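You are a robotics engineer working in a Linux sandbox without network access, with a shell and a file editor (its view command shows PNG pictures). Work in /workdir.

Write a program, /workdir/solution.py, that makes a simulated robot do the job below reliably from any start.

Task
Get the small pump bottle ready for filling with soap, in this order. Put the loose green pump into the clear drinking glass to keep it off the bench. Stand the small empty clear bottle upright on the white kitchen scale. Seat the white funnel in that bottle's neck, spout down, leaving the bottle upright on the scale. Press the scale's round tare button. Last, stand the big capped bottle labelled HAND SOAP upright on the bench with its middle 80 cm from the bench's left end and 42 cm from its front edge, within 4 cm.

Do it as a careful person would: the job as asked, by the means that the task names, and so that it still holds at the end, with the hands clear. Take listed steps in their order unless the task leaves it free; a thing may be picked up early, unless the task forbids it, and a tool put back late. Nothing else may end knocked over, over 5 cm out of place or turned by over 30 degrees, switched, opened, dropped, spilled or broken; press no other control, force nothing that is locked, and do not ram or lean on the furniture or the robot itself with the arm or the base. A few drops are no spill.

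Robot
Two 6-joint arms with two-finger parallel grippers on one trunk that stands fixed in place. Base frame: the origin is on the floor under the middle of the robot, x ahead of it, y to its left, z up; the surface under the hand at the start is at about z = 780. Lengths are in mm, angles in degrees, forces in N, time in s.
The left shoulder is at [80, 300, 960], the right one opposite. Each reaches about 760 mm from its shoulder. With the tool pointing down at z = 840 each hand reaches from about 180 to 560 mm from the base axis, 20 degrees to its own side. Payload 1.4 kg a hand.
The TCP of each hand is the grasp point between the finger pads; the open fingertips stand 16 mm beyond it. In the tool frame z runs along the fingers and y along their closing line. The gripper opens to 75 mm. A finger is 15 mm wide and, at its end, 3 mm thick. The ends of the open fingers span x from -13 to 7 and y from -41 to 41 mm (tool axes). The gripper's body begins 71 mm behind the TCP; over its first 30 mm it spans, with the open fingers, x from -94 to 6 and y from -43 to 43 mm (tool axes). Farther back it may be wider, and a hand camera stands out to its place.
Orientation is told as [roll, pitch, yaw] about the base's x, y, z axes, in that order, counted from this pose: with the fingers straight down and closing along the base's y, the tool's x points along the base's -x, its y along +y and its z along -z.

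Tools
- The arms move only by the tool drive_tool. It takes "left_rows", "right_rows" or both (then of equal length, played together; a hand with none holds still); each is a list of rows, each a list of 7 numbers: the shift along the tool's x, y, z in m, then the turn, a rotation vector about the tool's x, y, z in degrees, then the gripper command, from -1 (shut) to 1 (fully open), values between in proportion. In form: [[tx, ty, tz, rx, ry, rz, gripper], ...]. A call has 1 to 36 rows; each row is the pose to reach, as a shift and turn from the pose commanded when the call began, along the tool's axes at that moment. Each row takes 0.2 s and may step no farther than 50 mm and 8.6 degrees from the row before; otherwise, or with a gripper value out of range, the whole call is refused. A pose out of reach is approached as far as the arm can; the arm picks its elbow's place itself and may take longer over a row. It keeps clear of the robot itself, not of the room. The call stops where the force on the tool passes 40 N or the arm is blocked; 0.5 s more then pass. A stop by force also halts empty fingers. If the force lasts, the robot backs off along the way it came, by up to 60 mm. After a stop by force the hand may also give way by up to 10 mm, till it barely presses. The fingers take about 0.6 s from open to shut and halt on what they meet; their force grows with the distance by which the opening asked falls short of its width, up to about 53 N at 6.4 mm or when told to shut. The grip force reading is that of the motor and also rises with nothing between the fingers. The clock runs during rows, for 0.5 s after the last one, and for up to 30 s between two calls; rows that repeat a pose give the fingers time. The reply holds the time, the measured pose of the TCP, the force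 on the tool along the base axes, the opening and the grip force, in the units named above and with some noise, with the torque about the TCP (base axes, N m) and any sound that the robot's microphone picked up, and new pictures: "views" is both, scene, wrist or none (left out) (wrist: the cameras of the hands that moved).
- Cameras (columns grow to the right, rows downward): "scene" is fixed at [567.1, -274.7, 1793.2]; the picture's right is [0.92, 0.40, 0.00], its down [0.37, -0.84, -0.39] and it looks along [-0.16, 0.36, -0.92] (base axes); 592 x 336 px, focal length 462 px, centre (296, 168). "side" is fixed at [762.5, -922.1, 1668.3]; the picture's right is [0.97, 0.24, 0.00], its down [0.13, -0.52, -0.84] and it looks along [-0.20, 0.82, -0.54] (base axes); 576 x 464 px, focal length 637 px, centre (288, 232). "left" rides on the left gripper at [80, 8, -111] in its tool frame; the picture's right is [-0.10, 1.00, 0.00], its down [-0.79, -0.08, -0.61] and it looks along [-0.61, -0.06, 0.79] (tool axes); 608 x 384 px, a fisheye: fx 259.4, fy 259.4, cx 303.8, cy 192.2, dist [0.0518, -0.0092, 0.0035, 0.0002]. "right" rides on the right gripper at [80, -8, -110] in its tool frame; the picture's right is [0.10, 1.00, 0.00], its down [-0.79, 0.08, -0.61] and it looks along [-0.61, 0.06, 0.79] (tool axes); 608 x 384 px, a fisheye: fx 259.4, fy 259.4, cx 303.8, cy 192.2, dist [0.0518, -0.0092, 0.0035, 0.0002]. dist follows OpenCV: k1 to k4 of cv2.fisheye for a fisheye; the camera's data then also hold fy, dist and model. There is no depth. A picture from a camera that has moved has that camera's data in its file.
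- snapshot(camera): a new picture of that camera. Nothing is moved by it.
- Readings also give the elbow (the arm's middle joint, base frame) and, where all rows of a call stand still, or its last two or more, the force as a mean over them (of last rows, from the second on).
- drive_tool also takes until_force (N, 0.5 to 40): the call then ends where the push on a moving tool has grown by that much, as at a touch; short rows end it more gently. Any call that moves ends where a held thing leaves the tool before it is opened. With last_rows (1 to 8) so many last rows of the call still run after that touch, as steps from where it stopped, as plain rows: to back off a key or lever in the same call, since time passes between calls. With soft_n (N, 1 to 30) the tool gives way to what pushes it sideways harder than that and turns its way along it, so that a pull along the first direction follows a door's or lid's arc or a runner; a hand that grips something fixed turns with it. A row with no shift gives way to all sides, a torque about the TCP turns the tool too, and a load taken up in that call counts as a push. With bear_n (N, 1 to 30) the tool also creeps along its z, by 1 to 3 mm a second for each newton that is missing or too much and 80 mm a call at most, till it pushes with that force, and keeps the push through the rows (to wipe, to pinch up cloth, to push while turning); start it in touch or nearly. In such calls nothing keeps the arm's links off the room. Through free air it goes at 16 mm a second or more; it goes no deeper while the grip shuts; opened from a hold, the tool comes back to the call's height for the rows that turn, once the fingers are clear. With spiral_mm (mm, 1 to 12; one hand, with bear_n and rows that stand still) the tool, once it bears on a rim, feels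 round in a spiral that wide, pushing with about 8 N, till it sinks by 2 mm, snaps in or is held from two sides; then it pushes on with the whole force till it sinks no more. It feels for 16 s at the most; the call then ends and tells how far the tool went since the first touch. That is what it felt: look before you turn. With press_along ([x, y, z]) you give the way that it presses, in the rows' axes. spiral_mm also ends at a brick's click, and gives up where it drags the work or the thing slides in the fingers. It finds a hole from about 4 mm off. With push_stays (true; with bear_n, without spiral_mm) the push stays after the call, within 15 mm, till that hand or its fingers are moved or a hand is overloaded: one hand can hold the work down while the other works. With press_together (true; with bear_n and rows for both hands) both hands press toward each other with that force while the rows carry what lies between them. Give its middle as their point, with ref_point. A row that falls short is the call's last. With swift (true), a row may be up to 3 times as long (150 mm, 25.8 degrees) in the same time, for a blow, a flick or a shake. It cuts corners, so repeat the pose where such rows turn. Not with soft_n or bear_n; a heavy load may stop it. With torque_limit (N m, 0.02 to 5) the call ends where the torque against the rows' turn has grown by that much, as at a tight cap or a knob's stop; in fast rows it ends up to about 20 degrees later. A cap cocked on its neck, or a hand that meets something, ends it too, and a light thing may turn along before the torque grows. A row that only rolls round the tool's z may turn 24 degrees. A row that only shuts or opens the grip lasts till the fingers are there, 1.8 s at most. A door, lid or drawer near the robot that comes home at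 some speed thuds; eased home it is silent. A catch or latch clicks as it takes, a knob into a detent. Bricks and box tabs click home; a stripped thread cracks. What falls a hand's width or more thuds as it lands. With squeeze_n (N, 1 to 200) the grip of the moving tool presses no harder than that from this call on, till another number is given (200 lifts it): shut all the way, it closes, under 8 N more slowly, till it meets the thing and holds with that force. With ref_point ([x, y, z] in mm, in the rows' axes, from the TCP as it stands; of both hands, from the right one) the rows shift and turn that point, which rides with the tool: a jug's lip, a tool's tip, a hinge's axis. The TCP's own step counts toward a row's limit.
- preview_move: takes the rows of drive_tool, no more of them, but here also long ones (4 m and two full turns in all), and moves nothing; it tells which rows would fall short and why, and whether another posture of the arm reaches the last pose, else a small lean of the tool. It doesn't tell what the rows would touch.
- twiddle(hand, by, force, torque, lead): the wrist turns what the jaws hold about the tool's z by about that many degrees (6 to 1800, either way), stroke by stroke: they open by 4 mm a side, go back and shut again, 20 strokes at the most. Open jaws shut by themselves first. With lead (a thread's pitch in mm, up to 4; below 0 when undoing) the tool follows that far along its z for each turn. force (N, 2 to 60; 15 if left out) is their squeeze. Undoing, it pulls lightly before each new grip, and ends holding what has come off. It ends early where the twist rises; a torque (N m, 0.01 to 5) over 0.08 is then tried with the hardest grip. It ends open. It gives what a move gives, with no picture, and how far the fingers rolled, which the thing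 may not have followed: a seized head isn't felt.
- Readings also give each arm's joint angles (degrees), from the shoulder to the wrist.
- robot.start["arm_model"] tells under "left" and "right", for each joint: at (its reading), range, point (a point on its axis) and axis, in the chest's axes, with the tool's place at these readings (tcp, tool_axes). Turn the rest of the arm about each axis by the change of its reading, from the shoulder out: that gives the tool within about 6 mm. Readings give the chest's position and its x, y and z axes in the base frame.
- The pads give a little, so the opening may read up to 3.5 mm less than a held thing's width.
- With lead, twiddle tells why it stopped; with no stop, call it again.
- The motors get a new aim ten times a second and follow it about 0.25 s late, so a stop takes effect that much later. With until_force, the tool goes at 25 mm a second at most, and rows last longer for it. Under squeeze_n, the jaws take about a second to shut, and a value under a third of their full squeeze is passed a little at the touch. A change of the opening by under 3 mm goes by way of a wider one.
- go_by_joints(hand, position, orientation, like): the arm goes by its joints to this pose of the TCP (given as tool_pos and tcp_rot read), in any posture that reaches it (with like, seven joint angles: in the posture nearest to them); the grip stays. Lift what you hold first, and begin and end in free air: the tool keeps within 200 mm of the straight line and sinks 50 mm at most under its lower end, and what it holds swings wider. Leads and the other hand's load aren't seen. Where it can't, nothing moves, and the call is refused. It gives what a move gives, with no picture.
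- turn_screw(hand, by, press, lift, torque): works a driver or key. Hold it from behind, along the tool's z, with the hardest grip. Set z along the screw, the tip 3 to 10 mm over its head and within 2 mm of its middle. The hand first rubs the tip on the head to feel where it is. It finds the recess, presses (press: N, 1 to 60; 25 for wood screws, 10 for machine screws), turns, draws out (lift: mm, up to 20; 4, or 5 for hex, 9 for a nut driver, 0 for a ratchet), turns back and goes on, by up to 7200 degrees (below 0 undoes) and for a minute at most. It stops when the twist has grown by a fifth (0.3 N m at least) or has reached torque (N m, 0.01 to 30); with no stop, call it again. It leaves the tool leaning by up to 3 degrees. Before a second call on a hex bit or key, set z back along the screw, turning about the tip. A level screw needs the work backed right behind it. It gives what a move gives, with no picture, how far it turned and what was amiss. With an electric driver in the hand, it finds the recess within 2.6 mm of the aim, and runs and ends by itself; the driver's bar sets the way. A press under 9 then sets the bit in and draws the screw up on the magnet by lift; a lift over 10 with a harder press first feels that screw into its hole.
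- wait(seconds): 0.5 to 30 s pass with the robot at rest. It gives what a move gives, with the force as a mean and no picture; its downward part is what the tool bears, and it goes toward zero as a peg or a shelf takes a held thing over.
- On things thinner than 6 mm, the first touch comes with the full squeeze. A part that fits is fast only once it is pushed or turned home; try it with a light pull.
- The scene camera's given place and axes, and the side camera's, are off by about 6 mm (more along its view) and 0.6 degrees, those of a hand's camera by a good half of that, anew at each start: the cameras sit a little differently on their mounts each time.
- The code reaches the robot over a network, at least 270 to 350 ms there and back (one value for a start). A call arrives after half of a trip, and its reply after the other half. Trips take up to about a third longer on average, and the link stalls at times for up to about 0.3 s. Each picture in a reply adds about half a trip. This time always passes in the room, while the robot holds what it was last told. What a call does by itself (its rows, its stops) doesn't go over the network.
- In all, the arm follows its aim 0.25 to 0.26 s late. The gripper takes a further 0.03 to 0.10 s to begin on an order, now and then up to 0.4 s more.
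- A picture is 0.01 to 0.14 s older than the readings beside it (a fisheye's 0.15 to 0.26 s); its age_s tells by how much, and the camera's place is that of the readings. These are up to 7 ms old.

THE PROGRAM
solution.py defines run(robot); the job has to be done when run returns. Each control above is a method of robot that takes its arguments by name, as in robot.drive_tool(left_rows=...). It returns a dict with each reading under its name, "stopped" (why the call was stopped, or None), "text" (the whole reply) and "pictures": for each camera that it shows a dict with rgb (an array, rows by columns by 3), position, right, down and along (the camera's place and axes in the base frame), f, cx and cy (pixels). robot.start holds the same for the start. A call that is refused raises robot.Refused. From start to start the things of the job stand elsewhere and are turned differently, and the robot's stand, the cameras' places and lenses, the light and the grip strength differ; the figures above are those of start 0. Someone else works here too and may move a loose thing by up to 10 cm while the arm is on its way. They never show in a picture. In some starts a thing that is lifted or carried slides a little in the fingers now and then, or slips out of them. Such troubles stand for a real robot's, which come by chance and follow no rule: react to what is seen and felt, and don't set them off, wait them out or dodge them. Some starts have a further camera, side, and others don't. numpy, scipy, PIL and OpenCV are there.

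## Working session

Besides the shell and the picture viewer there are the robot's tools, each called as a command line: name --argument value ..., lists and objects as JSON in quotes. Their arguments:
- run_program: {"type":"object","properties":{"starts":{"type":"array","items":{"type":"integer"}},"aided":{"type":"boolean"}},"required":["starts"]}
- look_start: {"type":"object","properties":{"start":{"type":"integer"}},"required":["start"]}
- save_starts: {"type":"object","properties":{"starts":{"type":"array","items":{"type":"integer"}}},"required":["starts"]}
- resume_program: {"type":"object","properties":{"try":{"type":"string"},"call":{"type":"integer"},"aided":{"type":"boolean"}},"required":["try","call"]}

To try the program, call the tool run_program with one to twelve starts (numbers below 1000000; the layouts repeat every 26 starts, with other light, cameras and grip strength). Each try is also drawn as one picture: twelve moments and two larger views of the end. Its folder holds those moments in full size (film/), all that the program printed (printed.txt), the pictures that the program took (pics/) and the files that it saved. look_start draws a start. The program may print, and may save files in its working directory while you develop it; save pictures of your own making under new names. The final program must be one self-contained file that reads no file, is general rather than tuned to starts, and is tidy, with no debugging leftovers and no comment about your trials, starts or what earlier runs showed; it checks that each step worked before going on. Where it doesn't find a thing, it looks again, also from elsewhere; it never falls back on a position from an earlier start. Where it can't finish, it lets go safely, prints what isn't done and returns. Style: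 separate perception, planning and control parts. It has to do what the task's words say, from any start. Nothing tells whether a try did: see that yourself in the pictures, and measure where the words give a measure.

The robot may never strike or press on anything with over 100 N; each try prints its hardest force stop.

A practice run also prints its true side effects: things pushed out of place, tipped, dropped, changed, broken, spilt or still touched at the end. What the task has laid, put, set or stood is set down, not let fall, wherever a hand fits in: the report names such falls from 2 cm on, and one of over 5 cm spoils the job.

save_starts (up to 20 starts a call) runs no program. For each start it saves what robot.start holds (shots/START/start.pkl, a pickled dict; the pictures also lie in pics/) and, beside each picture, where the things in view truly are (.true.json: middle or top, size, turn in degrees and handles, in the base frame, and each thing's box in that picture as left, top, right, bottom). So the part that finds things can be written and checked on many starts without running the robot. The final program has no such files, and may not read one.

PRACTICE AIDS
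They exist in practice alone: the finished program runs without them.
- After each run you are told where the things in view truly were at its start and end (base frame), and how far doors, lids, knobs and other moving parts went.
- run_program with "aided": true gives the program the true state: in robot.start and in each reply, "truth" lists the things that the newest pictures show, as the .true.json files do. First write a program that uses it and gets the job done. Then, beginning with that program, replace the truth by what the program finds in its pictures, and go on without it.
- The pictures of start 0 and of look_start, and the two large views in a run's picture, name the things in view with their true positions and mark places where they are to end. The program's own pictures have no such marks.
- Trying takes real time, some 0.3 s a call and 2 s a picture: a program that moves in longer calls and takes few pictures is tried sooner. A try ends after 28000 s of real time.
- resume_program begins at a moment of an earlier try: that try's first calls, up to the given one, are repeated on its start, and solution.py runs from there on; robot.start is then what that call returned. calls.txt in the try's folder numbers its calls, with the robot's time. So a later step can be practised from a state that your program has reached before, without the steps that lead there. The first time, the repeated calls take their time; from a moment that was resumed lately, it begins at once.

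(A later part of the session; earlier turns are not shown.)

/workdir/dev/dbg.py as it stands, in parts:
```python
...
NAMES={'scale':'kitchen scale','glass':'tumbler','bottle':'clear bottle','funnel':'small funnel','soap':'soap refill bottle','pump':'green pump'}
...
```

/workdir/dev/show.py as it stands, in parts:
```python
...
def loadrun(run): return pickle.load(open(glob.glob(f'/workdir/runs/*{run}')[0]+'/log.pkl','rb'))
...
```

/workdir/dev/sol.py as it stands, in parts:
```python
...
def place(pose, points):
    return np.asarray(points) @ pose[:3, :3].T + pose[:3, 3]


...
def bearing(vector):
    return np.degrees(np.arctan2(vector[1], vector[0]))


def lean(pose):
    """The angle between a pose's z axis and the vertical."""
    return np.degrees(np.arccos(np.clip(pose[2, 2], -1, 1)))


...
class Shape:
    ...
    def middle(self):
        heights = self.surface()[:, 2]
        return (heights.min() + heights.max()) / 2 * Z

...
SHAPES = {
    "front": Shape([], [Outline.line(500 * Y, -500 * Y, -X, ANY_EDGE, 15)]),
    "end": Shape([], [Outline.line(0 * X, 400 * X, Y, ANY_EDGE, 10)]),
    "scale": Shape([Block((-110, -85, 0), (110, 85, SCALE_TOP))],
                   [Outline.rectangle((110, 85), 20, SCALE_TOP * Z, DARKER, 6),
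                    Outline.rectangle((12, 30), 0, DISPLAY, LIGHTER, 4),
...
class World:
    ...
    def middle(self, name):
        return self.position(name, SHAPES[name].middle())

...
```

run_program --starts '[1,2,6,10]' --aided true

```text
start 1: the program ran to its end; ended at 521 s after 215 calls; force stops 0; side effects: funnel tipped; picture: runs/017_start1/film.png
truly, at the start (base frame, mm): green pump middle [520.0, -185.0, 794.0], turned 0.0 degrees; tumbler middle [398.0, -40.0, 826.0], turned 173.0 degrees; clear bottle middle [659.0, -69.0, 844.0], turned 59.0 degrees; kitchen scale pan top [598.0, 80.0, 798.0], turned -90.0 degrees; small funnel middle [756.0, -225.0, 816.0], turned -72.0 degrees; kitchen scale tare button middle [494.0, 25.0, 799.0], slid to -0.0 (shut 0.0, open 2.0); soap refill bottle middle [791.0, -68.0, 868.0], turned 119.0 degrees; bench top [830.0, -200.0, 780.0], turned -90.0 degrees; green pump head middle [515.0, -270.0, 792.0], slid to -0.0 (shut 0.0, open 11.0); kitchen scale middle [580.0, 80.0, 789.0], turned -90.0 degrees; mug middle [670.0, -540.0, 827.0], turned -115.0 degrees; face cloth middle [751.0, 399.0, 783.0], its own corners [[588.0, 549.0, 783.0], [601.0, 247.0, 783.0], [905.0, 255.0, 783.0], [891.0, 557.0, 783.0]], 100% lying open
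truly, at the end (base frame, mm): green pump middle [405.0, -39.0, 844.0], turned 60.0 degrees; tumbler middle [398.0, -40.0, 826.0], turned 173.0 degrees; clear bottle middle [456.0, 254.0, 844.0], turned -172.0 degrees; kitchen scale pan top [598.0, 80.0, 798.0], turned -90.0 degrees; small funnel middle [701.0, 106.0, 808.0], turned 104.0 degrees; kitchen scale tare button middle [494.0, 25.0, 799.0], slid to -0.0 (shut 0.0, open 2.0); soap refill bottle middle [791.0, -68.0, 868.0], turned 119.0 degrees; bench top [830.0, -200.0, 780.0], turned -90.0 degrees
truly, parts that move: kitchen scale tare button slides from 0 (shut) to 2 (open) mm: -0 at the start, -0 to -0 on the way, -0 at the end; green pump head slides from 0 (shut) to 11 (open) mm: -0 at the start, -0 to -0 on the way, -0 at the end
Trouble: the funnel could not be brought to its place
Trouble: the bottle is not where it was
Trouble: the bottle is not where it was
Trouble: the bottle is not where it was
Trouble: the bottle is not where it was
Not done: stand the clear bottle on the scale
Not done: seat the funnel in the bottle
Not done: press the tare button
Not done: stand the soap bottle at its place
216 calls; cpu 82; ['139', '151', '160', '169', '178']

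start 2: the program ran to its end; ended at 276 s after 123 calls; force stops 0; side effects: none; picture: runs/017_start2/film.png
truly, at the start (base frame, mm): green pump middle [420.0, 15.0, 794.0], turned 0.0 degrees; tumbler middle [303.0, 159.0, 826.0], turned -103.0 degrees; clear bottle middle [532.0, 119.0, 844.0], turned -146.0 degrees; kitchen scale pan top [498.0, 280.0, 798.0], turned -90.0 degrees; small funnel middle [618.0, -121.0, 816.0], turned -138.0 degrees; kitchen scale tare button middle [394.0, 225.0, 799.0], slid to -0.0 (shut 0.0, open 2.0); soap refill bottle middle [681.0, 105.0, 868.0], turned -118.0 degrees; bench top [730.0, 0.0, 780.0], turned -90.0 degrees; kitchen scale middle [480.0, 280.0, 789.0], turned -90.0 degrees; mug middle [570.0, -340.0, 827.0], turned -115.0 degrees; mug middle [550.0, -490.0, 827.0], turned -75.0 degrees; green pump head middle [415.0, -70.0, 792.0], slid to -0.0 (shut 0.0, open 11.0); refill bottle cap middle [681.0, 105.0, 950.0], turned -118.0 degrees; teaspoon middle [760.0, -330.0, 787.0], turned -6.0 degrees; face cloth middle [651.0, 599.0, 783.0], its own corners [[488.0, 749.0, 783.0], [501.0, 447.0, 783.0], [805.0, 455.0, 783.0], [791.0, 757.0, 783.0]], 100% lying open; night light middle [562.0, -666.0, 800.0], turned 110.0 degrees
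truly, at the end (base frame, mm): green pump middle [303.0, 152.0, 844.0], turned -47.0 degrees; tumbler middle [303.0, 159.0, 826.0], turned -103.0 degrees; clear bottle middle [500.0, 280.0, 862.0], turned -133.0 degrees; kitchen scale pan top [498.0, 280.0, 798.0], turned -90.0 degrees; small funnel middle [500.0, 280.0, 930.0], turned -104.0 degrees; kitchen scale tare button middle [394.0, 225.0, 799.0], slid to -0.0 (shut 0.0, open 2.0); soap refill bottle middle [644.0, -4.0, 868.0], turned -128.0 degrees; bench top [730.0, 0.0, 780.0], turned -90.0 degrees
truly, parts that move: kitchen scale tare button slides from 0 (shut) to 2 (open) mm: -0 at the start, -0 to 2 on the way, -0 at the end; green pump head slides from 0 (shut) to 11 (open) mm: -0 at the start, -0 to -0 on the way, -0 at the end; kettle switch turns from 0 (shut) to 14 (open) degrees: 0 at the start, 0 to 0 on the way, 0 at the end
124 calls; cpu 22; []

start 6: the program ran to its end; ended at 622 s after 284 calls; force stops 0; side effects: none; picture: runs/017_start6/film.png
truly, at the start (base frame, mm): green pump middle [470.0, -185.0, 794.0], turned 0.0 degrees; tumbler middle [374.0, -152.0, 826.0], turned 149.0 degrees; clear bottle middle [592.0, -66.0, 844.0], turned 113.0 degrees; kitchen scale pan top [548.0, 80.0, 798.0], turned -90.0 degrees; small funnel middle [653.0, -219.0, 816.0], turned -130.0 degrees; kitchen scale tare button middle [444.0, 25.0, 799.0], slid to -0.0 (shut 0.0, open 2.0); soap refill bottle middle [733.0, -63.0, 868.0], turned -78.0 degrees; bench top [780.0, -200.0, 780.0], turned -90.0 degrees; green pump head middle [465.0, -270.0, 792.0], slid to -0.0 (shut 0.0, open 11.0); kitchen scale middle [530.0, 80.0, 789.0], turned -90.0 degrees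; mug middle [620.0, -540.0, 827.0], turned -115.0 degrees; face cloth middle [701.0, 399.0, 783.0], its own corners [[538.0, 549.0, 783.0], [551.0, 247.0, 783.0], [855.0, 255.0, 783.0], [841.0, 557.0, 783.0]], 100% lying open; refill bottle cap middle [733.0, -63.0, 950.0], turned -78.0 degrees; mug middle [600.0, -690.0, 827.0], turned -75.0 degrees
truly, at the end (base frame, mm): green pump middle [382.0, -152.0, 844.0], turned 65.0 degrees; tumbler middle [374.0, -152.0, 826.0], turned 149.0 degrees; clear bottle middle [546.0, 78.0, 862.0], turned 74.0 degrees; kitchen scale pan top [548.0, 80.0, 798.0], turned -90.0 degrees; small funnel middle [546.0, 78.0, 930.0], turned 127.0 degrees; kitchen scale tare button middle [444.0, 25.0, 799.0], slid to -0.0 (shut 0.0, open 2.0); soap refill bottle middle [693.0, -193.0, 868.0], turned -91.0 degrees; bench top [780.0, -200.0, 780.0], turned -90.0 degrees
truly, parts that move: kitchen scale tare button slides from 0 (shut) to 2 (open) mm: -0 at the start, -0 to 2 on the way, -0 at the end; green pump head slides from 0 (shut) to 11 (open) mm: -0 at the start, -0 to -0 on the way, -0 at the end
Trouble: the funnel is not where it was
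Trouble: no hand can take the funnel where it is
Trouble: the bottle is not where it was
285 calls; cpu 59; ['65', '70', '155']

start 10: the program ran to its end; ended at 272 s after 126 calls; force stops 0; side effects: none; picture: runs/017_start10/film.png
truly, at the start (base frame, mm): green pump middle [272.0, -393.0, 794.0], turned -45.0 degrees; tumbler middle [240.0, -214.0, 826.0], turned -102.0 degrees; clear bottle middle [453.0, -417.0, 844.0], turned -109.0 degrees; kitchen scale pan top [515.0, -260.0, 798.0], turned -135.0 degrees; small funnel middle [272.0, -540.0, 816.0], turned 121.0 degrees; kitchen scale tare button middle [402.0, -226.0, 799.0], slid to -0.0 (shut 0.0, open 2.0); soap refill bottle middle [536.0, -520.0, 868.0], turned -37.0 degrees; bench top [481.0, -622.0, 780.0], turned -135.0 degrees; kitchen scale middle [502.0, -247.0, 789.0], turned -135.0 degrees; green pump head middle [209.0, -449.0, 792.0], slid to -0.0 (shut 0.0, open 11.0); refill bottle cap middle [536.0, -520.0, 950.0], turned -37.0 degrees
truly, at the end (base frame, mm): green pump middle [244.0, -207.0, 843.0], turned 180.0 degrees; tumbler middle [240.0, -214.0, 826.0], turned -102.0 degrees; clear bottle middle [520.0, -259.0, 862.0], turned -87.0 degrees; kitchen scale pan top [515.0, -260.0, 798.0], turned -135.0 degrees; small funnel middle [520.0, -259.0, 930.0], turned -155.0 degrees; kitchen scale tare button middle [402.0, -226.0, 799.0], slid to -0.0 (shut 0.0, open 2.0); soap refill bottle middle [421.0, -557.0, 868.0], turned -48.0 degrees; bench top [481.0, -622.0, 780.0], turned -135.0 degrees; mug middle [127.0, -750.0, 827.0], turned -160.0 degrees; refill bottle cap middle [421.0, -557.0, 950.0], turned -48.0 degrees; mug middle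 [7.0, -841.0, 827.0], turned -120.0 degrees
truly, parts that move: kitchen scale tare button slides from 0 (shut) to 2 (open) mm: -0 at the start, -0 to 2 on the way, -0 at the end; green pump head slides from 0 (shut) to 11 (open) mm: -0 at the start, -0 to -0 on the way, -0 at the end
127 calls; cpu 21; []
```

```bash
cd /workdir/dev; ./tr 017_start1 60 141 190
```

```text
 60 move right t 150.1 [569.2 23.9 905.4] err [-0. -0.6 -4.7] F [5.1 2.9 0.4] w 75.0
 61 look right [-1. 2.2 -0.4] fro0.85 sca0.88 soa0.62 pum0.54 bot0.69 end0.86
 61 REVIEW
 62 move right t 157.5 [ 76.8 -523.7 1048.3] err [0.5 1.7 0.7] F [ 0. -1.2 1.3] w 75.0
 63 look scene 0 fro0.85 sca0.83 soa0.71 pum0.77 fun0.88 gla0.95 bot0.45 end0.85
 63 look scene 0 fro0.85 sca0.83 soa0.71 pum0.75 fun0.88 gla0.95 bot0.47 end0.85
 63 BRING funnel
 63 plan grasp funnel ('right', 2.2, 'tilt', 65)
 63 PICK funnel
 64 move right t 164.4 [ 645.9 -234.1 901.1] err [0.7 2.4 2.1] F [-3.4 -1.2 0.7] w 75.0
 65 look right [ 0.2 -1.9 0.5] sca0.94 soa0.68 fun0.76
 66 move right t 167.7 [ 685. -232.4 882.5] err [-0.4 -0.6 2.8] F [-5.5 -0.7 0.5] w 75.0
 67 look right [-0. -0.1 0.3] sca0.95 soa0.70 fun0.73
 68 move right t 170.7 [ 722.4 -227.9 865.3] err [0.8 0.2 2.5] F [-6.2 -1. 0.5] w 75.0
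 69 look right [-0.2 -0.2 -0.4] soa0.74 fun0.82
 70 move right t 173.7 [ 754.3 -225. 851.1] err [ 1.1 -0.3 2.8] F [-8. -1. 0.4] w 75.0
 71 move right t 175.3 [ 754.1 -224.6 851. ] err [0.9 0.4 2.8] F [-1.8 -0.3 2.7] w 75.0
 72 move right t 177.0 [ 753.8 -224.9 850.2] err [0.6 0.1 2. ] F [0.4 0.3 1.3] w 75.0
 73 look right [-0. 0.1 -0. ] soa0.74 fun0.87
 74 grip (0, 12) w 62.8 14.3
 75 look right [-0.1 0.3 -0.3] soa0.71 fun0.88 grip [ 61.2 0.6 29.9 6.5 -114. -4.1]
 76 true small funnel [756, -224, 816] -> [755, -225, 830]
 76 move right t 182.4 [ 752.4 -225.2 862.2] err [-0.7 0.2 -7.5] F [ 1.4 0.2 -3.8] w 62.8
 77 look right [-0.1 0.1 -0.5] soa0.67 fun0.94 grip [ 61.4 0.6 29.8 6.5 -113.7 -4. ]
 77 PUT_DOWN funnel right
 78 true small funnel [755, -224, 830] -> [590, 75, 976]
 78 move right t 191.2 [ 588.9 70.5 1008.4] err [ 0.1 0.2 -4.5] F [8.9 4.7 1.5] w 62.6
 79 look right [ 0.2 -0.7 -0.6] fro0.83 fun0.49 bot0.79 end0.93 grip [ 60.7 1. 33.5 6.4 -112.1 -4.1]
 79 SEEK_IN_HAND funnel
 79 look right [-0. 0. 0.] fun0.55 grip [ 60.6 2.1 33.6 6.9 -111.5 -3.2]
 79 look right [-0. 0. 0.] fun0.55 grip [ 60.6 2.3 33.6 7.2 -112.3 -3.1]
 80 true small funnel [590, 75, 976] -> [586, 73, 966]
 80 move right t 194.0 [586.4 65.7 998. ] err [-0.6 0.6 -4.5] F [11.6 6.1 0.8] w 62.6
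 81 move right t 195.6 [586.8 64.3 998.1] err [-0.4 -0.7 -4.2] F [-0.5 0. -2.4] w 62.6
 82 move right t 197.3 [586.4 64.6 998.3] err [-0.7 -0.4 -4. ] F [ 3.8 2. -0.7] w 62.6
 83 move right t 199.0 [ 585.5 64.3 1000.2] err [-1.6 -0.6 -2.1] F [-2.6 -0.6 -2.3] w 62.6
 84 true small funnel [585, 71, 969] -> [587, 72, 975]
 84 move right t 200.6 [ 587.1 64.7 1006. ] err [ 0. -0.3 3.6] F [-6.6 -3.3 -1.6] w 62.6
 85 look right [-1.5 1.9 0.6] fro0.86 fun0.52 bot0.82 end0.94 grip [ 60.9 1.3 32.7 6.5 -111.2 -4. ]
 85 SEEK_IN_HAND funnel
 85 look right [-0. 0. 0.] fun0.59 grip [ 59.1 3. 33.3 7.9 -116.2 -1.6]
 85 look right [-0. 0. 0.] fun0.69 grip [ 58.7 3.4 27.6 9.4 -127.3 0.1]
 86 true small funnel [587, 72, 975] -> [603, 82, 977]
 86 move right t 206.0 [ 597. 84.8 1008.7] err [1.2 0.1 1. ] F [3.2 1.1 2. ] w 62.6
 87 move right t 207.6 [ 595.8 85.3 1008.2] err [0.5 0. 0.4] F [-4.9 -2.7 -1.4] w 62.6
 88 look right [ 0.6 -1.2 -0.3] fro0.85 fun0.77 bot0.74 end0.93 grip [ 58.3 4.1 26.3 9.5 -130.1 1.5]
 89 true small funnel [601, 82, 977] -> [602, 86, 969]
 89 move right t 210.4 [ 596.8 88.3 1000.4] err [ 0.1 -0.7 -5.6] F [1.8 0.2 0.4] w 62.6
 90 move right t 212.1 [596.9 89. 998.5] err [ 0.2 -0. -7.5] F [4. 2.6 1.4] w 62.6
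 91 true small funnel [603, 86, 967] -> [602, 86, 970]
 91 move right t 213.9 [ 596. 89.3 1001. ] err [-0.8 0.2 -5. ] F [-0.4 -1.1 -0.5] w 62.6
 92 true small funnel [602, 86, 970] -> [604, 87, 978]
 92 move right t 215.6 [ 597.7 90.1 1009.9] err [0.9 1. 3.9] F [ 0.7 0.3 -0.1] w 62.6
 93 true small funnel [604, 87, 978] -> [603, 86, 967]
 93 move right t 217.3 [596.6 89.1 998.4] err [-0.1 0. -7.6] F [4.6 2.2 0.6] w 62.6
 94 look right [-0.2 0.1 -1. ] fro0.86 sca0.96 fun0.78 bot0.74 end0.94 grip [ 57.9 4.3 26.4 9.7 -130.1 2.2]
 95 true small funnel [603, 86, 967] -> [603, 85, 970]
 95 move right t 219.9 [ 596.4 88.8 1000.2] err [ 0. -0.5 -6.3] F [ 1.3 0.4 -0.9] w 62.6
 96 true small funnel [603, 85, 970] -> [601, 89, 973]
 96 move right t 221.9 [ 596.8 89.7 1003.9] err [ 0.5 0.6 -2. ] F [-2.1 -2. -1.6] w 62.6
 97 look right [-1.5 1.6 0.3] fro0.85 fun0.79 bot0.73 end0.93 grip [ 58. 4.5 26.5 9.8 -130. 2.6]
 98 move right t 224.5 [ 596.9 88.5 1005. ] err [ 0.7 -0.4 -0.9] F [1.3 1.1 0. ] w 62.6
 99 look right [-0.5 0.6 0.1] fro0.85 fun0.80 bot0.74 end0.94 grip [ 58. 4.7 26.7 9.9 -129.9 2.8]
100 true small funnel [602, 87, 974] -> [603, 87, 977]
100 move right t 227.1 [ 595.7 90.1 1007.8] err [-0.3 1.2 1.7] F [-2.4 -0.4 -1.5] w 62.6
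101 look right [ 0.6 -0.7 -0.1] fro0.85 fun0.80 bot0.74 end0.93 grip [ 57.9 4.6 26.9 10.1 -129.8 2.9]
102 true small funnel [603, 87, 977] -> [601, 84, 969]
102 move right t 229.6 [ 595.2 86.4 1000.2] err [-0.4 -2.2 -6.1] F [-10.4 -5.6 -3.8] w 62.6
103 true small funnel [601, 84, 969] -> [602, 84, 973]
103 move right t 231.5 [ 595. 88.3 1003.4] err [-0.8 -0.3 -2.7] F [-4.6 -3.8 -2.7] w 62.6
104 true small funnel [602, 84, 973] -> [603, 83, 977]
104 move right t 233.2 [ 595.7 87.8 1007.6] err [-0.1 -0.9 1.4] F [-3.2 -2.6 -1. ] w 62.6
105 look right [ 0.8 -1.2 0.4] fro0.85 sca0.96 fun0.80 bot0.75 end0.94 grip [ 58.2 4.9 26.9 10.1 -129.9 2.7]
106 true small funnel [603, 83, 977] -> [602, 86, 976]
106 move right t 235.8 [ 595.8 88.2 1007.9] err [-0.4 -0.6 1.5] F [-3.9 -2.1 -1. ] w 62.6
107 look right [ 0. -0.1 -0.2] fro0.86 fun0.80 bot0.74 end0.94 grip [ 57.9 4.9 26.7 10.3 -129.9 2.8]
108 move right t 238.3 [ 596.4 88.7 1006.4] err [ 0.3 -0.1 0.3] F [0.6 0.6 0.2] w 62.6
109 look right [-0.7 0.6 0.1] fro0.85 fun0.80 bot0.70 end0.94 grip [ 57.8 4.8 26.8 10.7 -129.8 2.9]
110 move right t 240.9 [ 596.3 88.9 1008.7] err [0.6 0.2 2.6] F [-2.9 -2.1 -0.5] w 62.6
111 look right [-0.3 0.3 0.2] fro0.84 fun0.79 bot0.78 end0.94 grip [ 58. 4.8 27. 11.1 -129.7 2.6]
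112 true small funnel [602, 87, 977] -> [602, 87, 971]
112 move right t 243.4 [ 596.2 88.4 1003.1] err [ 0.4 -0.4 -3.2] F [0.8 1. 0.8] w 62.6
113 true small funnel [602, 87, 971] -> [603, 86, 977]
113 move right t 245.1 [ 595.9 89.1 1008.2] err [0.1 0.3 1.8] F [-5.6 -4.2 -2.4] w 62.6
114 look right [ 0.3 -0.4 -0.3] fro0.86 fun0.81 bot0.76 end0.94 grip [ 57.8 4.8 26.9 11.8 -129.6 2.3]
115 true small funnel [603, 86, 977] -> [602, 86, 967]
115 move right t 247.7 [596.7 87.8 998.6] err [ 1.1 -0.8 -7.6] F [4.9 3.4 1. ] w 62.6
116 true small funnel [602, 86, 967] -> [602, 85, 971]
116 move right t 249.6 [ 595.4 88.8 1002.8] err [-0.4 0.1 -3.4] F [ 0.9 -1.1 -0.2] w 62.6
117 move right t 251.2 [ 595.8 88.7 1004.7] err [ 0.1 0. -1.4] F [-0.4 -0.5 -1.1] w 62.6
118 look right [ 0.4 -0.6 -0.6] fro0.86 sca0.96 fun0.78 bot0.75 end0.94 grip [ 57.9 4.6 26.9 11.5 -129.6 2.6]
119 true small funnel [603, 85, 973] -> [602, 88, 975]
119 move right t 253.8 [ 596.5 89.3 1006.7] err [1.1 0.5 0.5] F [-0.5 -0.3 -0.6] w 62.6
120 look right [-0.6 0.7 0. ] fro0.86 fun0.81 bot0.72 end0.93 grip [ 58.1 4.7 26.6 12.5 -129.7 1.9]
121 true small funnel [602, 88, 975] -> [601, 87, 970]
121 move right t 256.4 [ 595.5 88.2 1001.5] err [-0.4 -0.9 -4.7] F [ 0.9 1.1 -0.9] w 62.6
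122 true small funnel [601, 87, 970] -> [602, 85, 972]
122 move right t 258.1 [ 595.2 88.8 1002.7] err [-0.8 -0.4 -3.5] F [-2.6 -2.4 -2.6] w 62.6
123 true small funnel [602, 85, 972] -> [605, 86, 978]
123 move right t 259.7 [ 597.5 89.4 1009.4] err [1.5 0.2 3.2] F [-1.2 -1. -1.6] w 62.6
124 true small funnel [605, 86, 978] -> [603, 84, 969]
124 move right t 261.4 [ 595.8 88.6 1000. ] err [-0.2 -0.6 -6.1] F [-8.1 -5.2 -4.3] w 62.6
125 true small funnel [603, 84, 969] -> [604, 85, 976]
125 move right t 263.2 [ 596.3 88.7 1007.1] err [ 0.3 -0.4 0.9] F [2.3 1.8 1.6] w 62.6
126 look right [ 0.3 -0.4 0.1] fro0.86 sca0.96 fun0.80 bot0.77 end0.94 grip [ 58. 4.7 26.5 13.4 -129.5 1.4]
127 true small funnel [604, 85, 976] -> [601, 88, 973]
127 move right t 266.0 [ 595.6 89. 1004.5] err [-0.4 -0.1 -1.6] F [-0.7 0.5 0.1] w 62.6
128 look right [-1.3 1.3 -0.1] fro0.86 fun0.81 bot0.70 end0.93 grip [ 57.7 4.6 26.7 12.8 -129.7 1.8]
129 true small funnel [601, 88, 973] -> [603, 88, 977]
129 move right t 268.6 [ 597.1 89.3 1007.7] err [1.3 0.4 1.8] F [0.5 1.2 0.8] w 62.6
130 true small funnel [603, 88, 977] -> [603, 86, 974]
130 move right t 270.2 [ 595.5 89.3 1005.6] err [-0.2 0.4 -0.3] F [-0.4 -0.5 -0.7] w 62.6
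131 look right [ 0.6 -0.8 0. ] fro0.87 sca0.96 fun0.81 bot0.73 end0.94 grip [ 58.2 4.9 26.6 11.9 -129.7 2. ]
132 move right t 273.1 [ 596.1 88.8 1003.5] err [-0.1 -0.3 -2.8] F [6. 3.9 0.5] w 62.6
133 look right [ 0.1 -0.2 -0.3] fro0.87 sca0.95 fun0.82 bot0.75 end0.94 grip [ 58. 4.7 26.8 11.4 -129.7 2.3]
134 move right t 275.7 [ 596.3 88.6 1005.7] err [ 0.5 -0.3 -0.5] F [ 1.2 1.1 -0.7] w 62.6
135 look right [-0.2 0.2 -0.1] fro0.86 fun0.81 bot0.74 end0.94 grip [ 57.8 4.6 26.5 12.5 -129.6 2. ]
136 true small funnel [602, 87, 974] -> [603, 86, 979]
136 move right t 278.3 [ 596. 88.8 1010.4] err [ 0.3 -0.3 4.4] F [-2.8 -1. -2.5] w 62.6
137 true small funnel [603, 86, 979] -> [604, 85, 971]
137 move right t 280.0 [ 596.7 88.5 1002.6] err [ 1. -0.6 -3.4] F [ 0.6 0.2 -1.8] w 62.6
138 true small funnel [604, 85, 971] -> [604, 85, 975]
138 move right t 281.8 [ 596. 89.1 1006.2] err [ 0.3 -0. 0.3] F [-7.9 -4.9 -2.9] w 62.6
139 look right [ 0.8 -0.9 -0. ] fro0.85 sca0.96 fun0.80 bot0.74 end0.94 grip [ 57.5 4.7 26.5 13.3 -129.5 1.5]
139 TROUBLE the funnel could not be brought to its place
139 RECOVER left
139 RECOVER right
139 LOSE funnel
140 true clear bottle [591, 73, 862] -> [528, 51, 817]
140 true small funnel [604, 85, 975] -> [605, 87, 834]
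140 move right t 290.8 [597.4 90.1 865. ] err [0.8 1.7 3.8] F [0.4 0.3 2.1] w 62.6
141 true small funnel [605, 87, 834] -> [602, 88, 834]
141 grip (75,) w 74.6 0.1
```

```bash
cd /workdir/dev; python show.py 017_start1 77 79 88 107; cat > tt.py <<'E'
from show import *
log,looks,_=loadrun(sys.argv[1]);name=sys.argv[2];a,b=int(sys.argv[3]),int(sys.argv[4])
L={l[0]:l for l in looks}
for i in range(a,b+1):
    for t in log[i][2].get('truth') or []:
        if t['name']==NAMES[name]:
            s=''
            if i in L and name in L[i][3]:
                p=L[i][3][name];s=f"est {place(p,SHAPES[name].middle())} lean {lean(p):.1f} to {bearing(p[:3,2]):.0f}"
            print(i,t['centre'],t.get('tilt'),t.get('yaw'),t.get('foot_top_z'),s)
E
python tt.py 017_start1 funnel 72 110
```

```text
72 [756.0, -225.0, 816.0] 0 -72.0 [780.0, 852.0] 
73 [756.0, -225.0, 816.0] 0 -72.0 [780.0, 852.0] est [ 755.7 -224.9  816.1] lean 0.1 to 31
74 [756.0, -224.0, 816.0] 0 -72.0 [780.0, 852.0] 
75 [756.0, -224.0, 816.0] 0 -72.0 [780.0, 852.0] est [ 754.6 -224.4  815.3] lean 0.6 to 10
76 [755.0, -225.0, 830.0] 1 -72.0 [793.0, 866.0] 
77 [755.0, -224.0, 830.0] 1 -72.0 [793.0, 866.0] est [ 753.7 -224.5  829.5] lean 1.8 to 4
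78 [590.0, 75.0, 976.0] 6 -13.0 [935.0, 1017.0] 
79 [590.0, 75.0, 976.0] 6 -13.0 [935.0, 1017.0] est [590.5  76.9 974.8] lean 2.3 to 24
80 [586.0, 73.0, 966.0] 7 -12.0 [924.0, 1007.0] 
81 [586.0, 72.0, 966.0] 7 -12.0 [925.0, 1008.0] 
82 [586.0, 72.0, 967.0] 7 -12.0 [925.0, 1008.0] 
83 [585.0, 71.0, 969.0] 7 -12.0 [928.0, 1010.0] 
84 [587.0, 72.0, 975.0] 7 -12.0 [934.0, 1017.0] 
85 [587.0, 72.0, 975.0] 7 -12.0 [934.0, 1017.0] est [581.6  61.3 976.5] lean 15.4 to -101
86 [603.0, 82.0, 977.0] 7 -14.0 [936.0, 1018.0] 
87 [601.0, 82.0, 977.0] 7 -14.0 [935.0, 1018.0] 
88 [601.0, 82.0, 977.0] 7 -14.0 [935.0, 1018.0] est [594.7  70.5 979.9] lean 12.5 to -150
89 [602.0, 86.0, 969.0] 9 -14.0 [927.0, 1011.0] 
90 [603.0, 86.0, 967.0] 10 -13.0 [924.0, 1010.0] 
91 [602.0, 86.0, 970.0] 10 -13.0 [926.0, 1013.0] 
92 [604.0, 87.0, 978.0] 11 -13.0 [935.0, 1022.0] 
93 [603.0, 86.0, 967.0] 11 -13.0 [923.0, 1010.0] 
94 [603.0, 86.0, 967.0] 11 -13.0 [923.0, 1010.0] est [596.2  74.4 970.4] lean 13.6 to -164
95 [603.0, 85.0, 970.0] 11 -13.0 [926.0, 1014.0] 
96 [601.0, 89.0, 973.0] 10 -14.0 [930.0, 1016.0] 
97 [601.0, 89.0, 973.0] 10 -14.0 [930.0, 1016.0] est [594.7  77.2 976.6] lean 13.1 to -157
98 [602.0, 87.0, 974.0] 10 -13.0 [931.0, 1017.0] 
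99 [602.0, 87.0, 974.0] 10 -13.0 [931.0, 1017.0] est [595.9  75.1 977.5] lean 13.0 to -157
100 [603.0, 87.0, 977.0] 10 -14.0 [934.0, 1019.0] 
101 [603.0, 87.0, 977.0] 10 -14.0 [934.0, 1019.0] est [596.2  75.7 980.1] lean 13.0 to -157
102 [601.0, 84.0, 969.0] 10 -14.0 [926.0, 1012.0] 
103 [602.0, 84.0, 973.0] 10 -14.0 [929.0, 1016.0] 
104 [603.0, 83.0, 977.0] 11 -14.0 [933.0, 1020.0] 
105 [603.0, 83.0, 977.0] 11 -14.0 [933.0, 1020.0] est [596.1  72.2 980.3] lean 13.1 to -163
106 [602.0, 86.0, 976.0] 10 -14.0 [933.0, 1019.0] 
107 [602.0, 86.0, 976.0] 10 -14.0 [933.0, 1019.0] est [595.2  74.1 980.1] lean 12.8 to -158
108 [602.0, 87.0, 975.0] 10 -14.0 [932.0, 1018.0] 
109 [602.0, 87.0, 975.0] 10 -14.0 [932.0, 1018.0] est [595.6  75.4 979.1] lean 12.9 to -158
110 [602.0, 87.0, 977.0] 10 -14.0 [934.0, 1020.0] 
```

View /workdir/view/a.png

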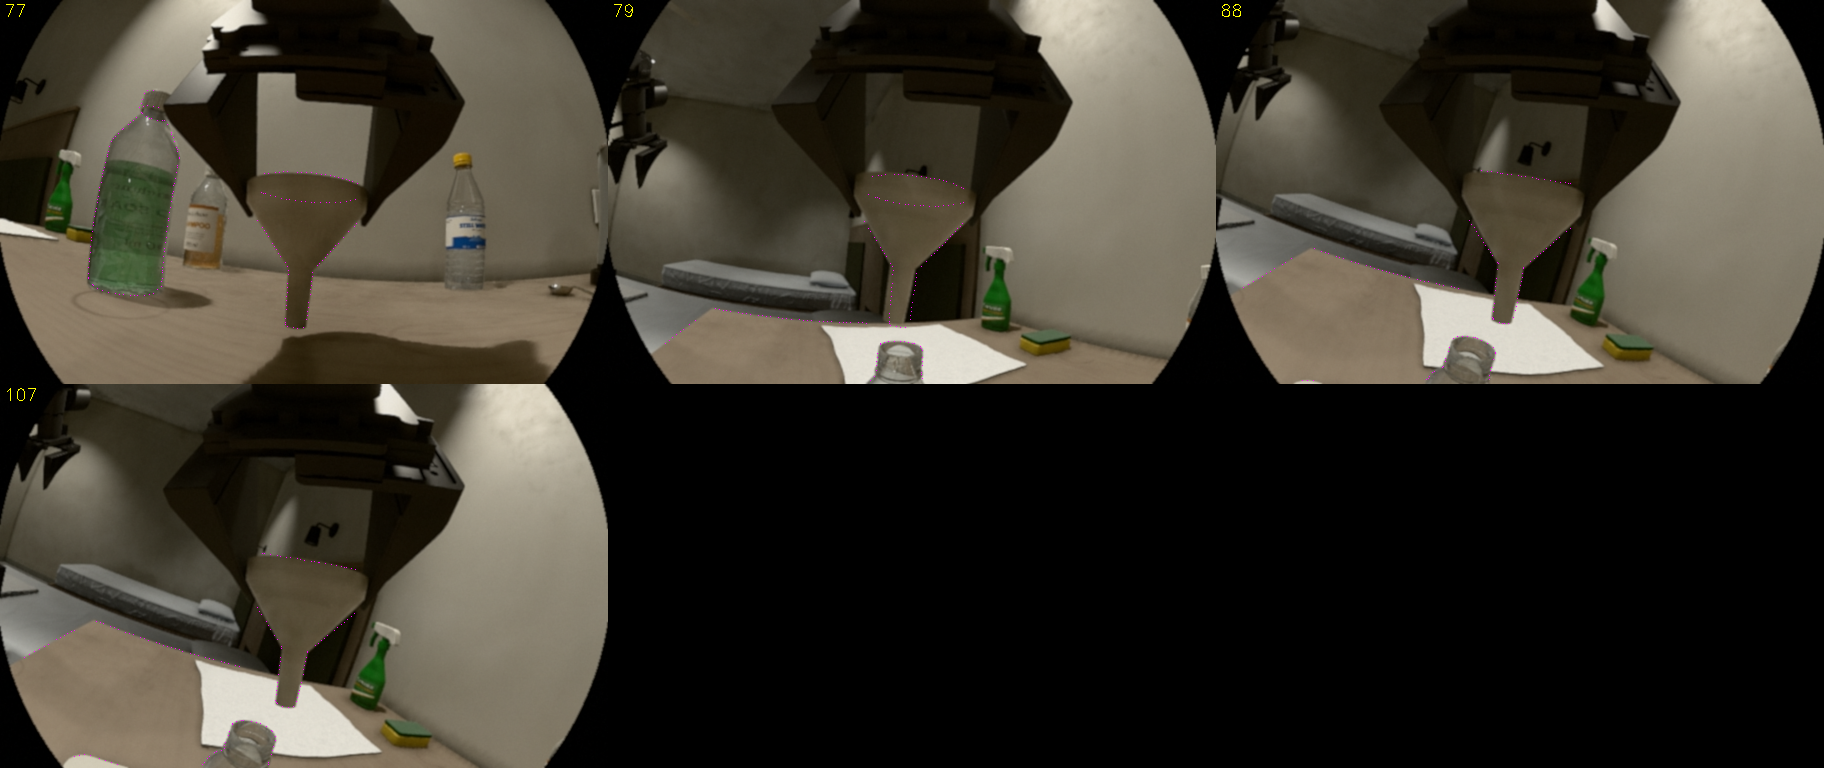

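```bash
cd /workdir/dev; ./tr 017_start1 142 216 150 | grep -v "RECOVER\|VIEW$" | cut -c1-150
```

```text
142 grip (74.6,) w 74.6 0.1
143 true small funnel [602, 88, 834] -> [657, 108, 817]
143 move right t 296.7 [ 598.4 88.2 1021.5] err [ 2. -1.5 -5.7] F [ 4.9 2.2 -0.7] w 74.6
144 true small funnel [657, 108, 817] -> [701, 106, 808]
144 move right t 303.9 [ 76.7 -522.5 1050.3] err [-0.2 2.7 1.4] F [1.3 0. 1.2] w 74.6
145 look scene 0 fro0.84 sca0.80 soa0.67 pum0.76 gla0.95 bot0.04 end0.85
145 LOSE bottle
145 look scene 0 fro0.85 sca0.80 soa0.69 pum0.75 gla0.95 end0.85
145 LOCATE funnel
145 find funnel scene 0.45[708. 100.] 0.38[502. 22.] 0.30[570. 10.] 0.29[648. 120.]
145 find funnel scene 0.64[674. 107.] 0.58[560. 41.] 0.58[662. 97.] 0.53[750. 70.]
146 move left t 312.2 [561.5 152.5 961.7] err [ 2.8 -1.3 -3.8] F [1.1 0. 0.4] w 75.0
147 CHOOSE funnel
147 look left [-0.2 -0.7 -1.2] sca0.88 soa0.73 pum0.73
147 try funnel 0.59 [715. 104. 799.] 66 12
147 try funnel 0.70 [695. 107. 810.] 77 11
147 try funnel 0.43 [727. 95. 804.] 60 133
147 try funnel 0.48 [722. 117. 807.] 57 179
147 look left [-0.5 -0.1 -0. ] fun0.71
147 look scene 0 fro0.85 sca0.82 soa0.69 pum0.75 gla0.95 end0.85 fun0.74
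147 LOCATE bottle
147 find bottle scene 0.32[485. 18.] 0.23[488. 43.] 0.18[465. 12.] 0.15[516. 14.]
147 find bottle scene 0.24[564. 22.] 0.23[495. 123.] 0.22[466. 25.] 0.21[471. 25.]
148 move left t 317.8 [ 445.1 43. 1014.8] err [-0.3 -1.3 0.6] F [-1.1 1.1 -1.1] w 75.0
149 CHOOSE bottle
149 look left [-0.2 -0.2 0.4] fro0.88 sca0.84 soa0.62 pum0.63 gla0.83 fun0.65
149 try bottle 0.44 [486. 48. 818.] 90 -90
149 try bottle 0.27 [528. 42. 817.] 90 15
149 try bottle 0.43 [523. 30. 823.] 85 2
149 try bottle 0.42 [485. 71. 816.] 91 91
149 look left [0.2 0.2 0. ] bot0.41
149 look scene 0 fro0.84 sca0.81 soa0.69 pum0.75 gla0.95 end0.85 fun0.72 bot0.12
149 BRING bottle
149 plan grasp bottle None
149 PICK bottle
150 move left t 328.7 [472.2 98.5 927.4] err [ 1.2 0.2 -2.1] F [ 5.1 -1.7 0.2] w 75.0
151 look left [-1.5 -1.5 -1.4] fro0.86 sca0.74 soa0.65 pum0.59 gla0.93 fun0.69 bot0.08
151 SEEK_NEARBY bottle
151 find bottle left 0.29[491. 7.] 0.25[490. 49.] 0.20[470. 29.] 0.17[493. 88.]
151 try bottle 0.28 [491. 71. 817.] 90 90
151 try bottle 0.41 [490. 117. 814.] 93 90
151 try bottle 0.44 [487. 90. 822.] 87 91
151 LOSE bottle
151 TROUBLE the bottle is not where it was
152 move left t 333.6 [470.5 98. 999.5] err [-0.3 0.9 -1.3] F [ 0.6 -1.2 -1.9] w 75.0
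153 move left t 338.7 [ 90.5 510.1 1043. ] err [-0.9 1.9 2.5] F [-0.5 -0.1 2.2] w 75.0
154 look scene 0 fro0.84 sca0.81 soa0.69 pum0.75 gla0.95 end0.85 fun0.73
154 look scene 0 fro0.84 sca0.81 soa0.69 pum0.75 gla0.95 end0.85 fun0.72
154 LOCATE bottle
154 find bottle scene
154 find bottle scene 0.10[288. -43.] 0.10[282. -35.]
155 move left t 346.3 [ 290.1 44. 1009.8] err [0.1 1.7 1. ] F [-1.8 3. -0.3] w 75.0
156 CHOOSE bottle
156 look left [-0.2 -0.9 0.1] fro0.94 sca0.74 soa0.57 pum0.80 gla0.81 fun0.66
157 move left t 349.9 [446.2 71.8 969.5] err [1.8 0.6 0.6] F [-8.6 4.7 -3.3] w 75.0
158 CHOOSE bottle
158 look left [-0.4 -1.4 0.4] fro0.86 sca0.75 soa0.65 pum0.63 gla0.79 fun0.71
158 try bottle 0.46 [484. 47. 817.] 90 -90
158 look left [-0. 0. 0.] bot0.43
158 look scene 0 fro0.84 sca0.81 soa0.69 pum0.75 gla0.95 end0.86 fun0.72 bot0.12
158 BRING bottle
158 plan grasp bottle None
158 PICK bottle
159 move left t 358.1 [488.7 100.8 925. ] err [ 0.5 -0. -0.2] F [-1.7 -0.3 0.8] w 75.0
160 look left [-0.3 0.2 0.4] fro0.75 sca0.78 soa0.64 pum0.56 gla0.91 fun0.68 bot0.10
160 SEEK_NEARBY bottle
160 find bottle left 0.28[489. 9.] 0.26[494. 50.] 0.18[468. 29.] 0.17[467. 30.]
160 try bottle 0.28 [494. 73. 817.] 90 85
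160 try bottle 0.31 [532. 29. 817.] 90 0
160 LOSE bottle
160 TROUBLE the bottle is not where it was
161 move left t 362.7 [489.3 101.2 999.1] err [ 0.9 0.2 -1. ] F [-0.8 -0.3 -1. ] w 75.0
162 move left t 367.9 [ 89.7 507.7 1042.3] err [ 0.1 -0.4 1.1] F [0.8 0.9 1. ] w 75.0
163 look scene 0 fro0.85 sca0.81 soa0.70 pum0.74 gla0.95 end0.86 fun0.76
163 look scene 0 fro0.85 sca0.81 soa0.70 pum0.74 gla0.95 end0.86 fun0.75
163 LOCATE bottle
163 find bottle scene
163 find bottle scene 0.12[287. -4.]
164 move left t 375.5 [ 283.9 30.1 1007.7] err [-0.8 0.4 -1.1] F [-0.8 3.2 -2.2] w 75.0
165 CHOOSE bottle
165 look left [ 0.2 0.1 -0.6] fro0.96 sca0.75 soa0.63 pum0.85 gla0.82 fun0.65
166 move left t 379.0 [446.1 70.5 967.7] err [ 1.5 -0.5 1.8] F [-6. 3.3 -2.4] w 75.0
167 CHOOSE bottle
167 look left [-0.7 -1.7 0.3] fro0.87 sca0.74 soa0.64 pum0.67 gla0.80 fun0.69
167 try bottle 0.46 [485. 47. 815.] 92 -90
167 look left [-0. -0. 0.] bot0.43
167 look scene 0 fro0.85 sca0.81 soa0.70 pum0.74 gla0.95 end0.86 fun0.75 bot0.15
167 BRING bottle
167 plan grasp bottle None
167 PICK bottle
168 move left t 387.1 [488.1 101.2 924.7] err [-0.2 -0.1 -0.6] F [-2.5 0.5 0.4] w 75.0
169 look left [0.1 0.4 0.4] fro0.78 sca0.81 soa0.65 pum0.60 gla0.93 fun0.71 bot0.07
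169 SEEK_NEARBY bottle
169 find bottle left 0.29[494. 10.] 0.28[494. 50.] 0.18[477. 15.] 0.17[466. 30.]
169 try bottle 0.42 [494. 89. 823.] 86 90
169 LOSE bottle
169 TROUBLE the bottle is not where it was
170 move left t 392.0 [489.7 101.2 999.8] err [ 1.6 -0.3 -0.4] F [ 0.4 -0.7 -1.2] w 75.0
171 move left t 397.1 [ 90.5 507.2 1043.5] err [ 0.4 -0.1 2.2] F [2. 2.3 2.9] w 75.0
172 look scene 0 fro0.84 sca0.81 soa0.71 pum0.75 gla0.95 end0.85 fun0.72
172 look scene 0 fro0.84 sca0.81 soa0.70 pum0.75 gla0.95 end0.85 fun0.73
172 LOCATE bottle
172 find bottle scene
172 find bottle scene 0.13[283. -76.] 0.09[281. -35.]
173 move left t 404.9 [ 278. 29. 1009.2] err [-2.2 0.2 0.5] F [-1. 1.6 -0.6] w 75.0
174 CHOOSE bottle
174 look left [-0.1 -0.1 -0.4] fro0.97 sca0.75 soa0.62 pum0.73 gla0.82 fun0.66
175 move left t 408.5 [446.7 69.4 966.6] err [ 2.1 -1.6 1.5] F [-5.6 3.2 -2.3] w 75.0
176 CHOOSE bottle
176 look left [-0.5 -1.2 0.4] fro0.87 sca0.74 soa0.59 pum0.64 gla0.81 fun0.70
176 try bottle 0.45 [484. 47. 817.] 89 -90
176 look left [-0. -0. 0.] bot0.46
176 look scene 0 fro0.84 sca0.81 soa0.71 pum0.75 gla0.95 end0.85 fun0.72 bot0.12
176 BRING bottle
176 plan grasp bottle None
176 PICK bottle
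177 move left t 420.1 [469.5 100. 928.5] err [ 1.1 0. -0.8] F [ 3.9 -1.5 0.3] w 75.0
178 look left [ 0.2 -0.3 -0.5] fro0.87 sca0.76 soa0.68 pum0.65 gla0.91 fun0.69 bot0.09
178 SEEK_NEARBY bottle
178 find bottle left 0.27[488. 132.] 0.25[490. 48.] 0.19[470. 155.] 0.18[490. 107.]
178 try bottle 0.42 [489. 93. 820.] 88 91
178 try bottle 0.27 [529. 50. 817.] 90 30
178 try bottle 0.43 [490. 89. 815.] 92 -89
178 LOSE bottle
178 TROUBLE the bottle is not where it was
179 move left t 424.7 [ 469.1 100.4 1000.8] err [-0.6 0.6 0.1] F [ 0.1 -0.1 -1.6] w 75.0
180 move left t 429.8 [ 89.5 508.3 1041.8] err [-1. 1.5 0.6] F [1.6 0.9 1.7] w 75.0
181 look scene 0 fro0.84 sca0.81 soa0.71 pum0.75 gla0.95 end0.87 fun0.73
181 look scene 0 fro0.83 sca0.81 soa0.71 pum0.75 gla0.95 end0.87 fun0.73
181 LOCATE bottle
181 find bottle scene
181 find bottle scene 0.11[277. -63.]
182 move left t 437.5 [ 283.5 17.7 1010.8] err [-1.1 -2.3 2. ] F [-1.7 3. -2.1] w 75.0
183 CHOOSE bottle
183 look left [ 0.2 -0.2 -0.2] fro0.96 sca0.76 soa0.62 pum0.67 gla0.87 fun0.69
184 move left t 441.0 [443. 69.7 970.1] err [ 1.1 -2.7 0.4] F [-7.7 4.6 -3. ] w 75.0
185 CHOOSE bottle
185 look left [-0.6 -1.1 0.1] fro0.85 sca0.75 soa0.60 pum0.68 gla0.83 fun0.70
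185 try bottle 0.41 [483. 47. 816.] 90 -90
186 move left t 444.6 [ 253.1 -41.5 1011.9] err [ 0.4 -2.7 3.2] F [ 2.2 -2.4 1. ] w 75.0
187 CHOOSE bottle
187 look left [ 0.4 0.7 -1. ] fro0.97 sca0.70 soa0.64 pum0.50 gla0.85 end0.88
188 move left t 451.2 [ 91.6 506.5 1042.8] err [0.8 0.3 1.3] F [-1.7 0.2 -0.2] w 75.0
189 find bottle side 0.20[522. 80.] 0.20[509. 58.] 0.17[529. 106.] 0.16[506. 98.]
189 find bottle side 0.31[487. 45.] 0.29[598. 43.] 0.26[573. 42.] 0.24[513. 25.]
190 move left t 459.6 [506.5 85.1 971.2] err [ 1.9 -0.2 1.7] F [-6.6 4.1 -3. ] w 75.0
191 CHOOSE bottle
191 look left [ 0.2 1.7 -0.2] fro0.91 sca0.81 soa0.58 pum0.62 gla0.84 fun0.65
191 try bottle 0.42 [553. 62. 819.] 89 17
191 try bottle 0.45 [528. 36. 818.] 91 -179
191 try bottle 0.44 [524. 40. 823.] 86 178
191 try bottle 0.61 [527. 54. 817.] 90 -162
191 try bottle 0.44 [530. 37. 818.] 90 -1
191 look left [0.2 0.1 0. ] bot0.63
191 look scene 0 fro0.84 sca0.81 soa0.71 pum0.75 gla0.95 end0.87 fun0.73 bot0.69
191 BRING bottle
191 plan grasp bottle None
191 PICK bottle
192 move left t 466.1 [471.1 46.9 934.9] err [ 0.4 -0.3 -1.5] F [ 5.2 -2.8 1.6] w 75.0
193 look left [ 0.9 0.9 -1.7] sca0.74 pum0.68 gla0.86 end0.92 fun0.63 bot0.61
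194 move left t 469.3 [487.2 46.2 895.2] err [ 0.9 -0.4 0.8] F [-1.7 0.2 0.9] w 75.0
195 look left [-0.6 -1.6 0.6] sca0.71 pum0.61 gla0.91 end0.97 fun0.67 bot0.58
196 move left t 472.5 [500.6 48.2 858.6] err [0.6 0.3 2.1] F [0.6 0.1 1.8] w 75.0
197 look left [-0.1 -0.1 0.4] sca0.65 pum0.65 end0.96 fun0.65 bot0.56
197 SEEK_NEARBY bottle
197 find bottle left 0.28[484. 4.] 0.21[463. 25.] 0.20[562. 28.] 0.19[482. 39.]
197 try bottle 0.43 [481. 69. 819.] 89 92
197 try bottle 0.30 [498. 26. 817.] 90 -178
197 try bottle 0.35 [481. 90. 825.] 85 92
198 move left t 478.4 [512.1 48. 825.8] err [ 0.4 -0.3 2.4] F [-5.5 2.9 0.5] w 75.0
199 look left [-0. -0.1 -0.7] sca0.65 pum0.63 end0.97 fun0.48 bot0.64
200 true clear bottle [528, 51, 817] -> [529, 48, 817]
200 grip (0, 15) w 48.0 14.7
201 look left [ 0.2 0.2 -0.1] sca0.61 soa0.74 pum0.66 end0.96 fun0.42 bot0.66 grip [ -70.4 -0.5 33.3 -100.6 72.4 -67.9]
202 true clear bottle [529, 48, 817] -> [528, 49, 834]
202 move left t 485.0 [515.2 47.1 843.4] err [-0.2 1. -3.6] F [ 1.2 -1.7 -1.4] w 48.0
203 look left [-0.3 0.1 -1.3] sca0.66 soa0.71 pum0.60 end0.95 fun0.55 bot0.62 grip [-70.7 -0.6 34. -99.7 73. -67.3]
203 PUT_DOWN bottle left
204 true clear bottle [528, 49, 834] -> [526, 119, 1068]
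205 true clear bottle [526, 119, 1068] -> [454, 250, 913]
206 true clear bottle [454, 250, 913] -> [453, 250, 857]
206 move left t 504.9 [445.5 254.6 870.4] err [-2.9 -0.6 -3.9] F [-1.4 -3. 1.7] w 47.1
207 look left [0.9 0.4 0.6] fro0.80 sca0.69 soa0.78 gla0.86 fun0.75 bot0.69 grip [ -68. -0.8 35.8 -100.6 74.3 -67.3]
208 true clear bottle [453, 250, 857] -> [456, 251, 845]
208 move left t 508.1 [448.6 256.1 858.1] err [2.4 0.4 4.5] F [-1. -0.2 2.2] w 47.1
209 look left [ 0. -0.4 1. ] fro0.87 sca0.71 soa0.77 fun0.74 bot0.67 grip [ -68.3 -0.7 35.7 -100.5 74.2 -67.3]
209 LET_GO left
210 true clear bottle [456, 251, 845] -> [456, 254, 844]
210 grip (75,) w 75.0 0.1
211 look left [-0.3 -0.6 -0.2] fro0.86 sca0.73 soa0.78 fun0.73 bot0.64
212 move left t 514.1 [421.5 319.1 887.3] err [ 0.8 -0.2 0.3] F [-1.9 -3.6 0.8] w 75.0
213 look left [ 0.6 -1.4 0.1] fro0.87 sca0.75 soa0.79 fun0.78 bot0.55
214 move left t 520.6 [ 91.9 507.6 1042. ] err [ 1.2 -0.7 0.7] F [0.5 1.4 1.9] w 75.0
215 look scene 0 fro0.84 sca0.82 soa0.72 pum0.75 gla0.94 end0.86 fun0.73 bot0.48
215 look scene 0 fro0.84 sca0.83 soa0.72 pum0.75 gla0.95 end0.86 fun0.74 bot0.48
```

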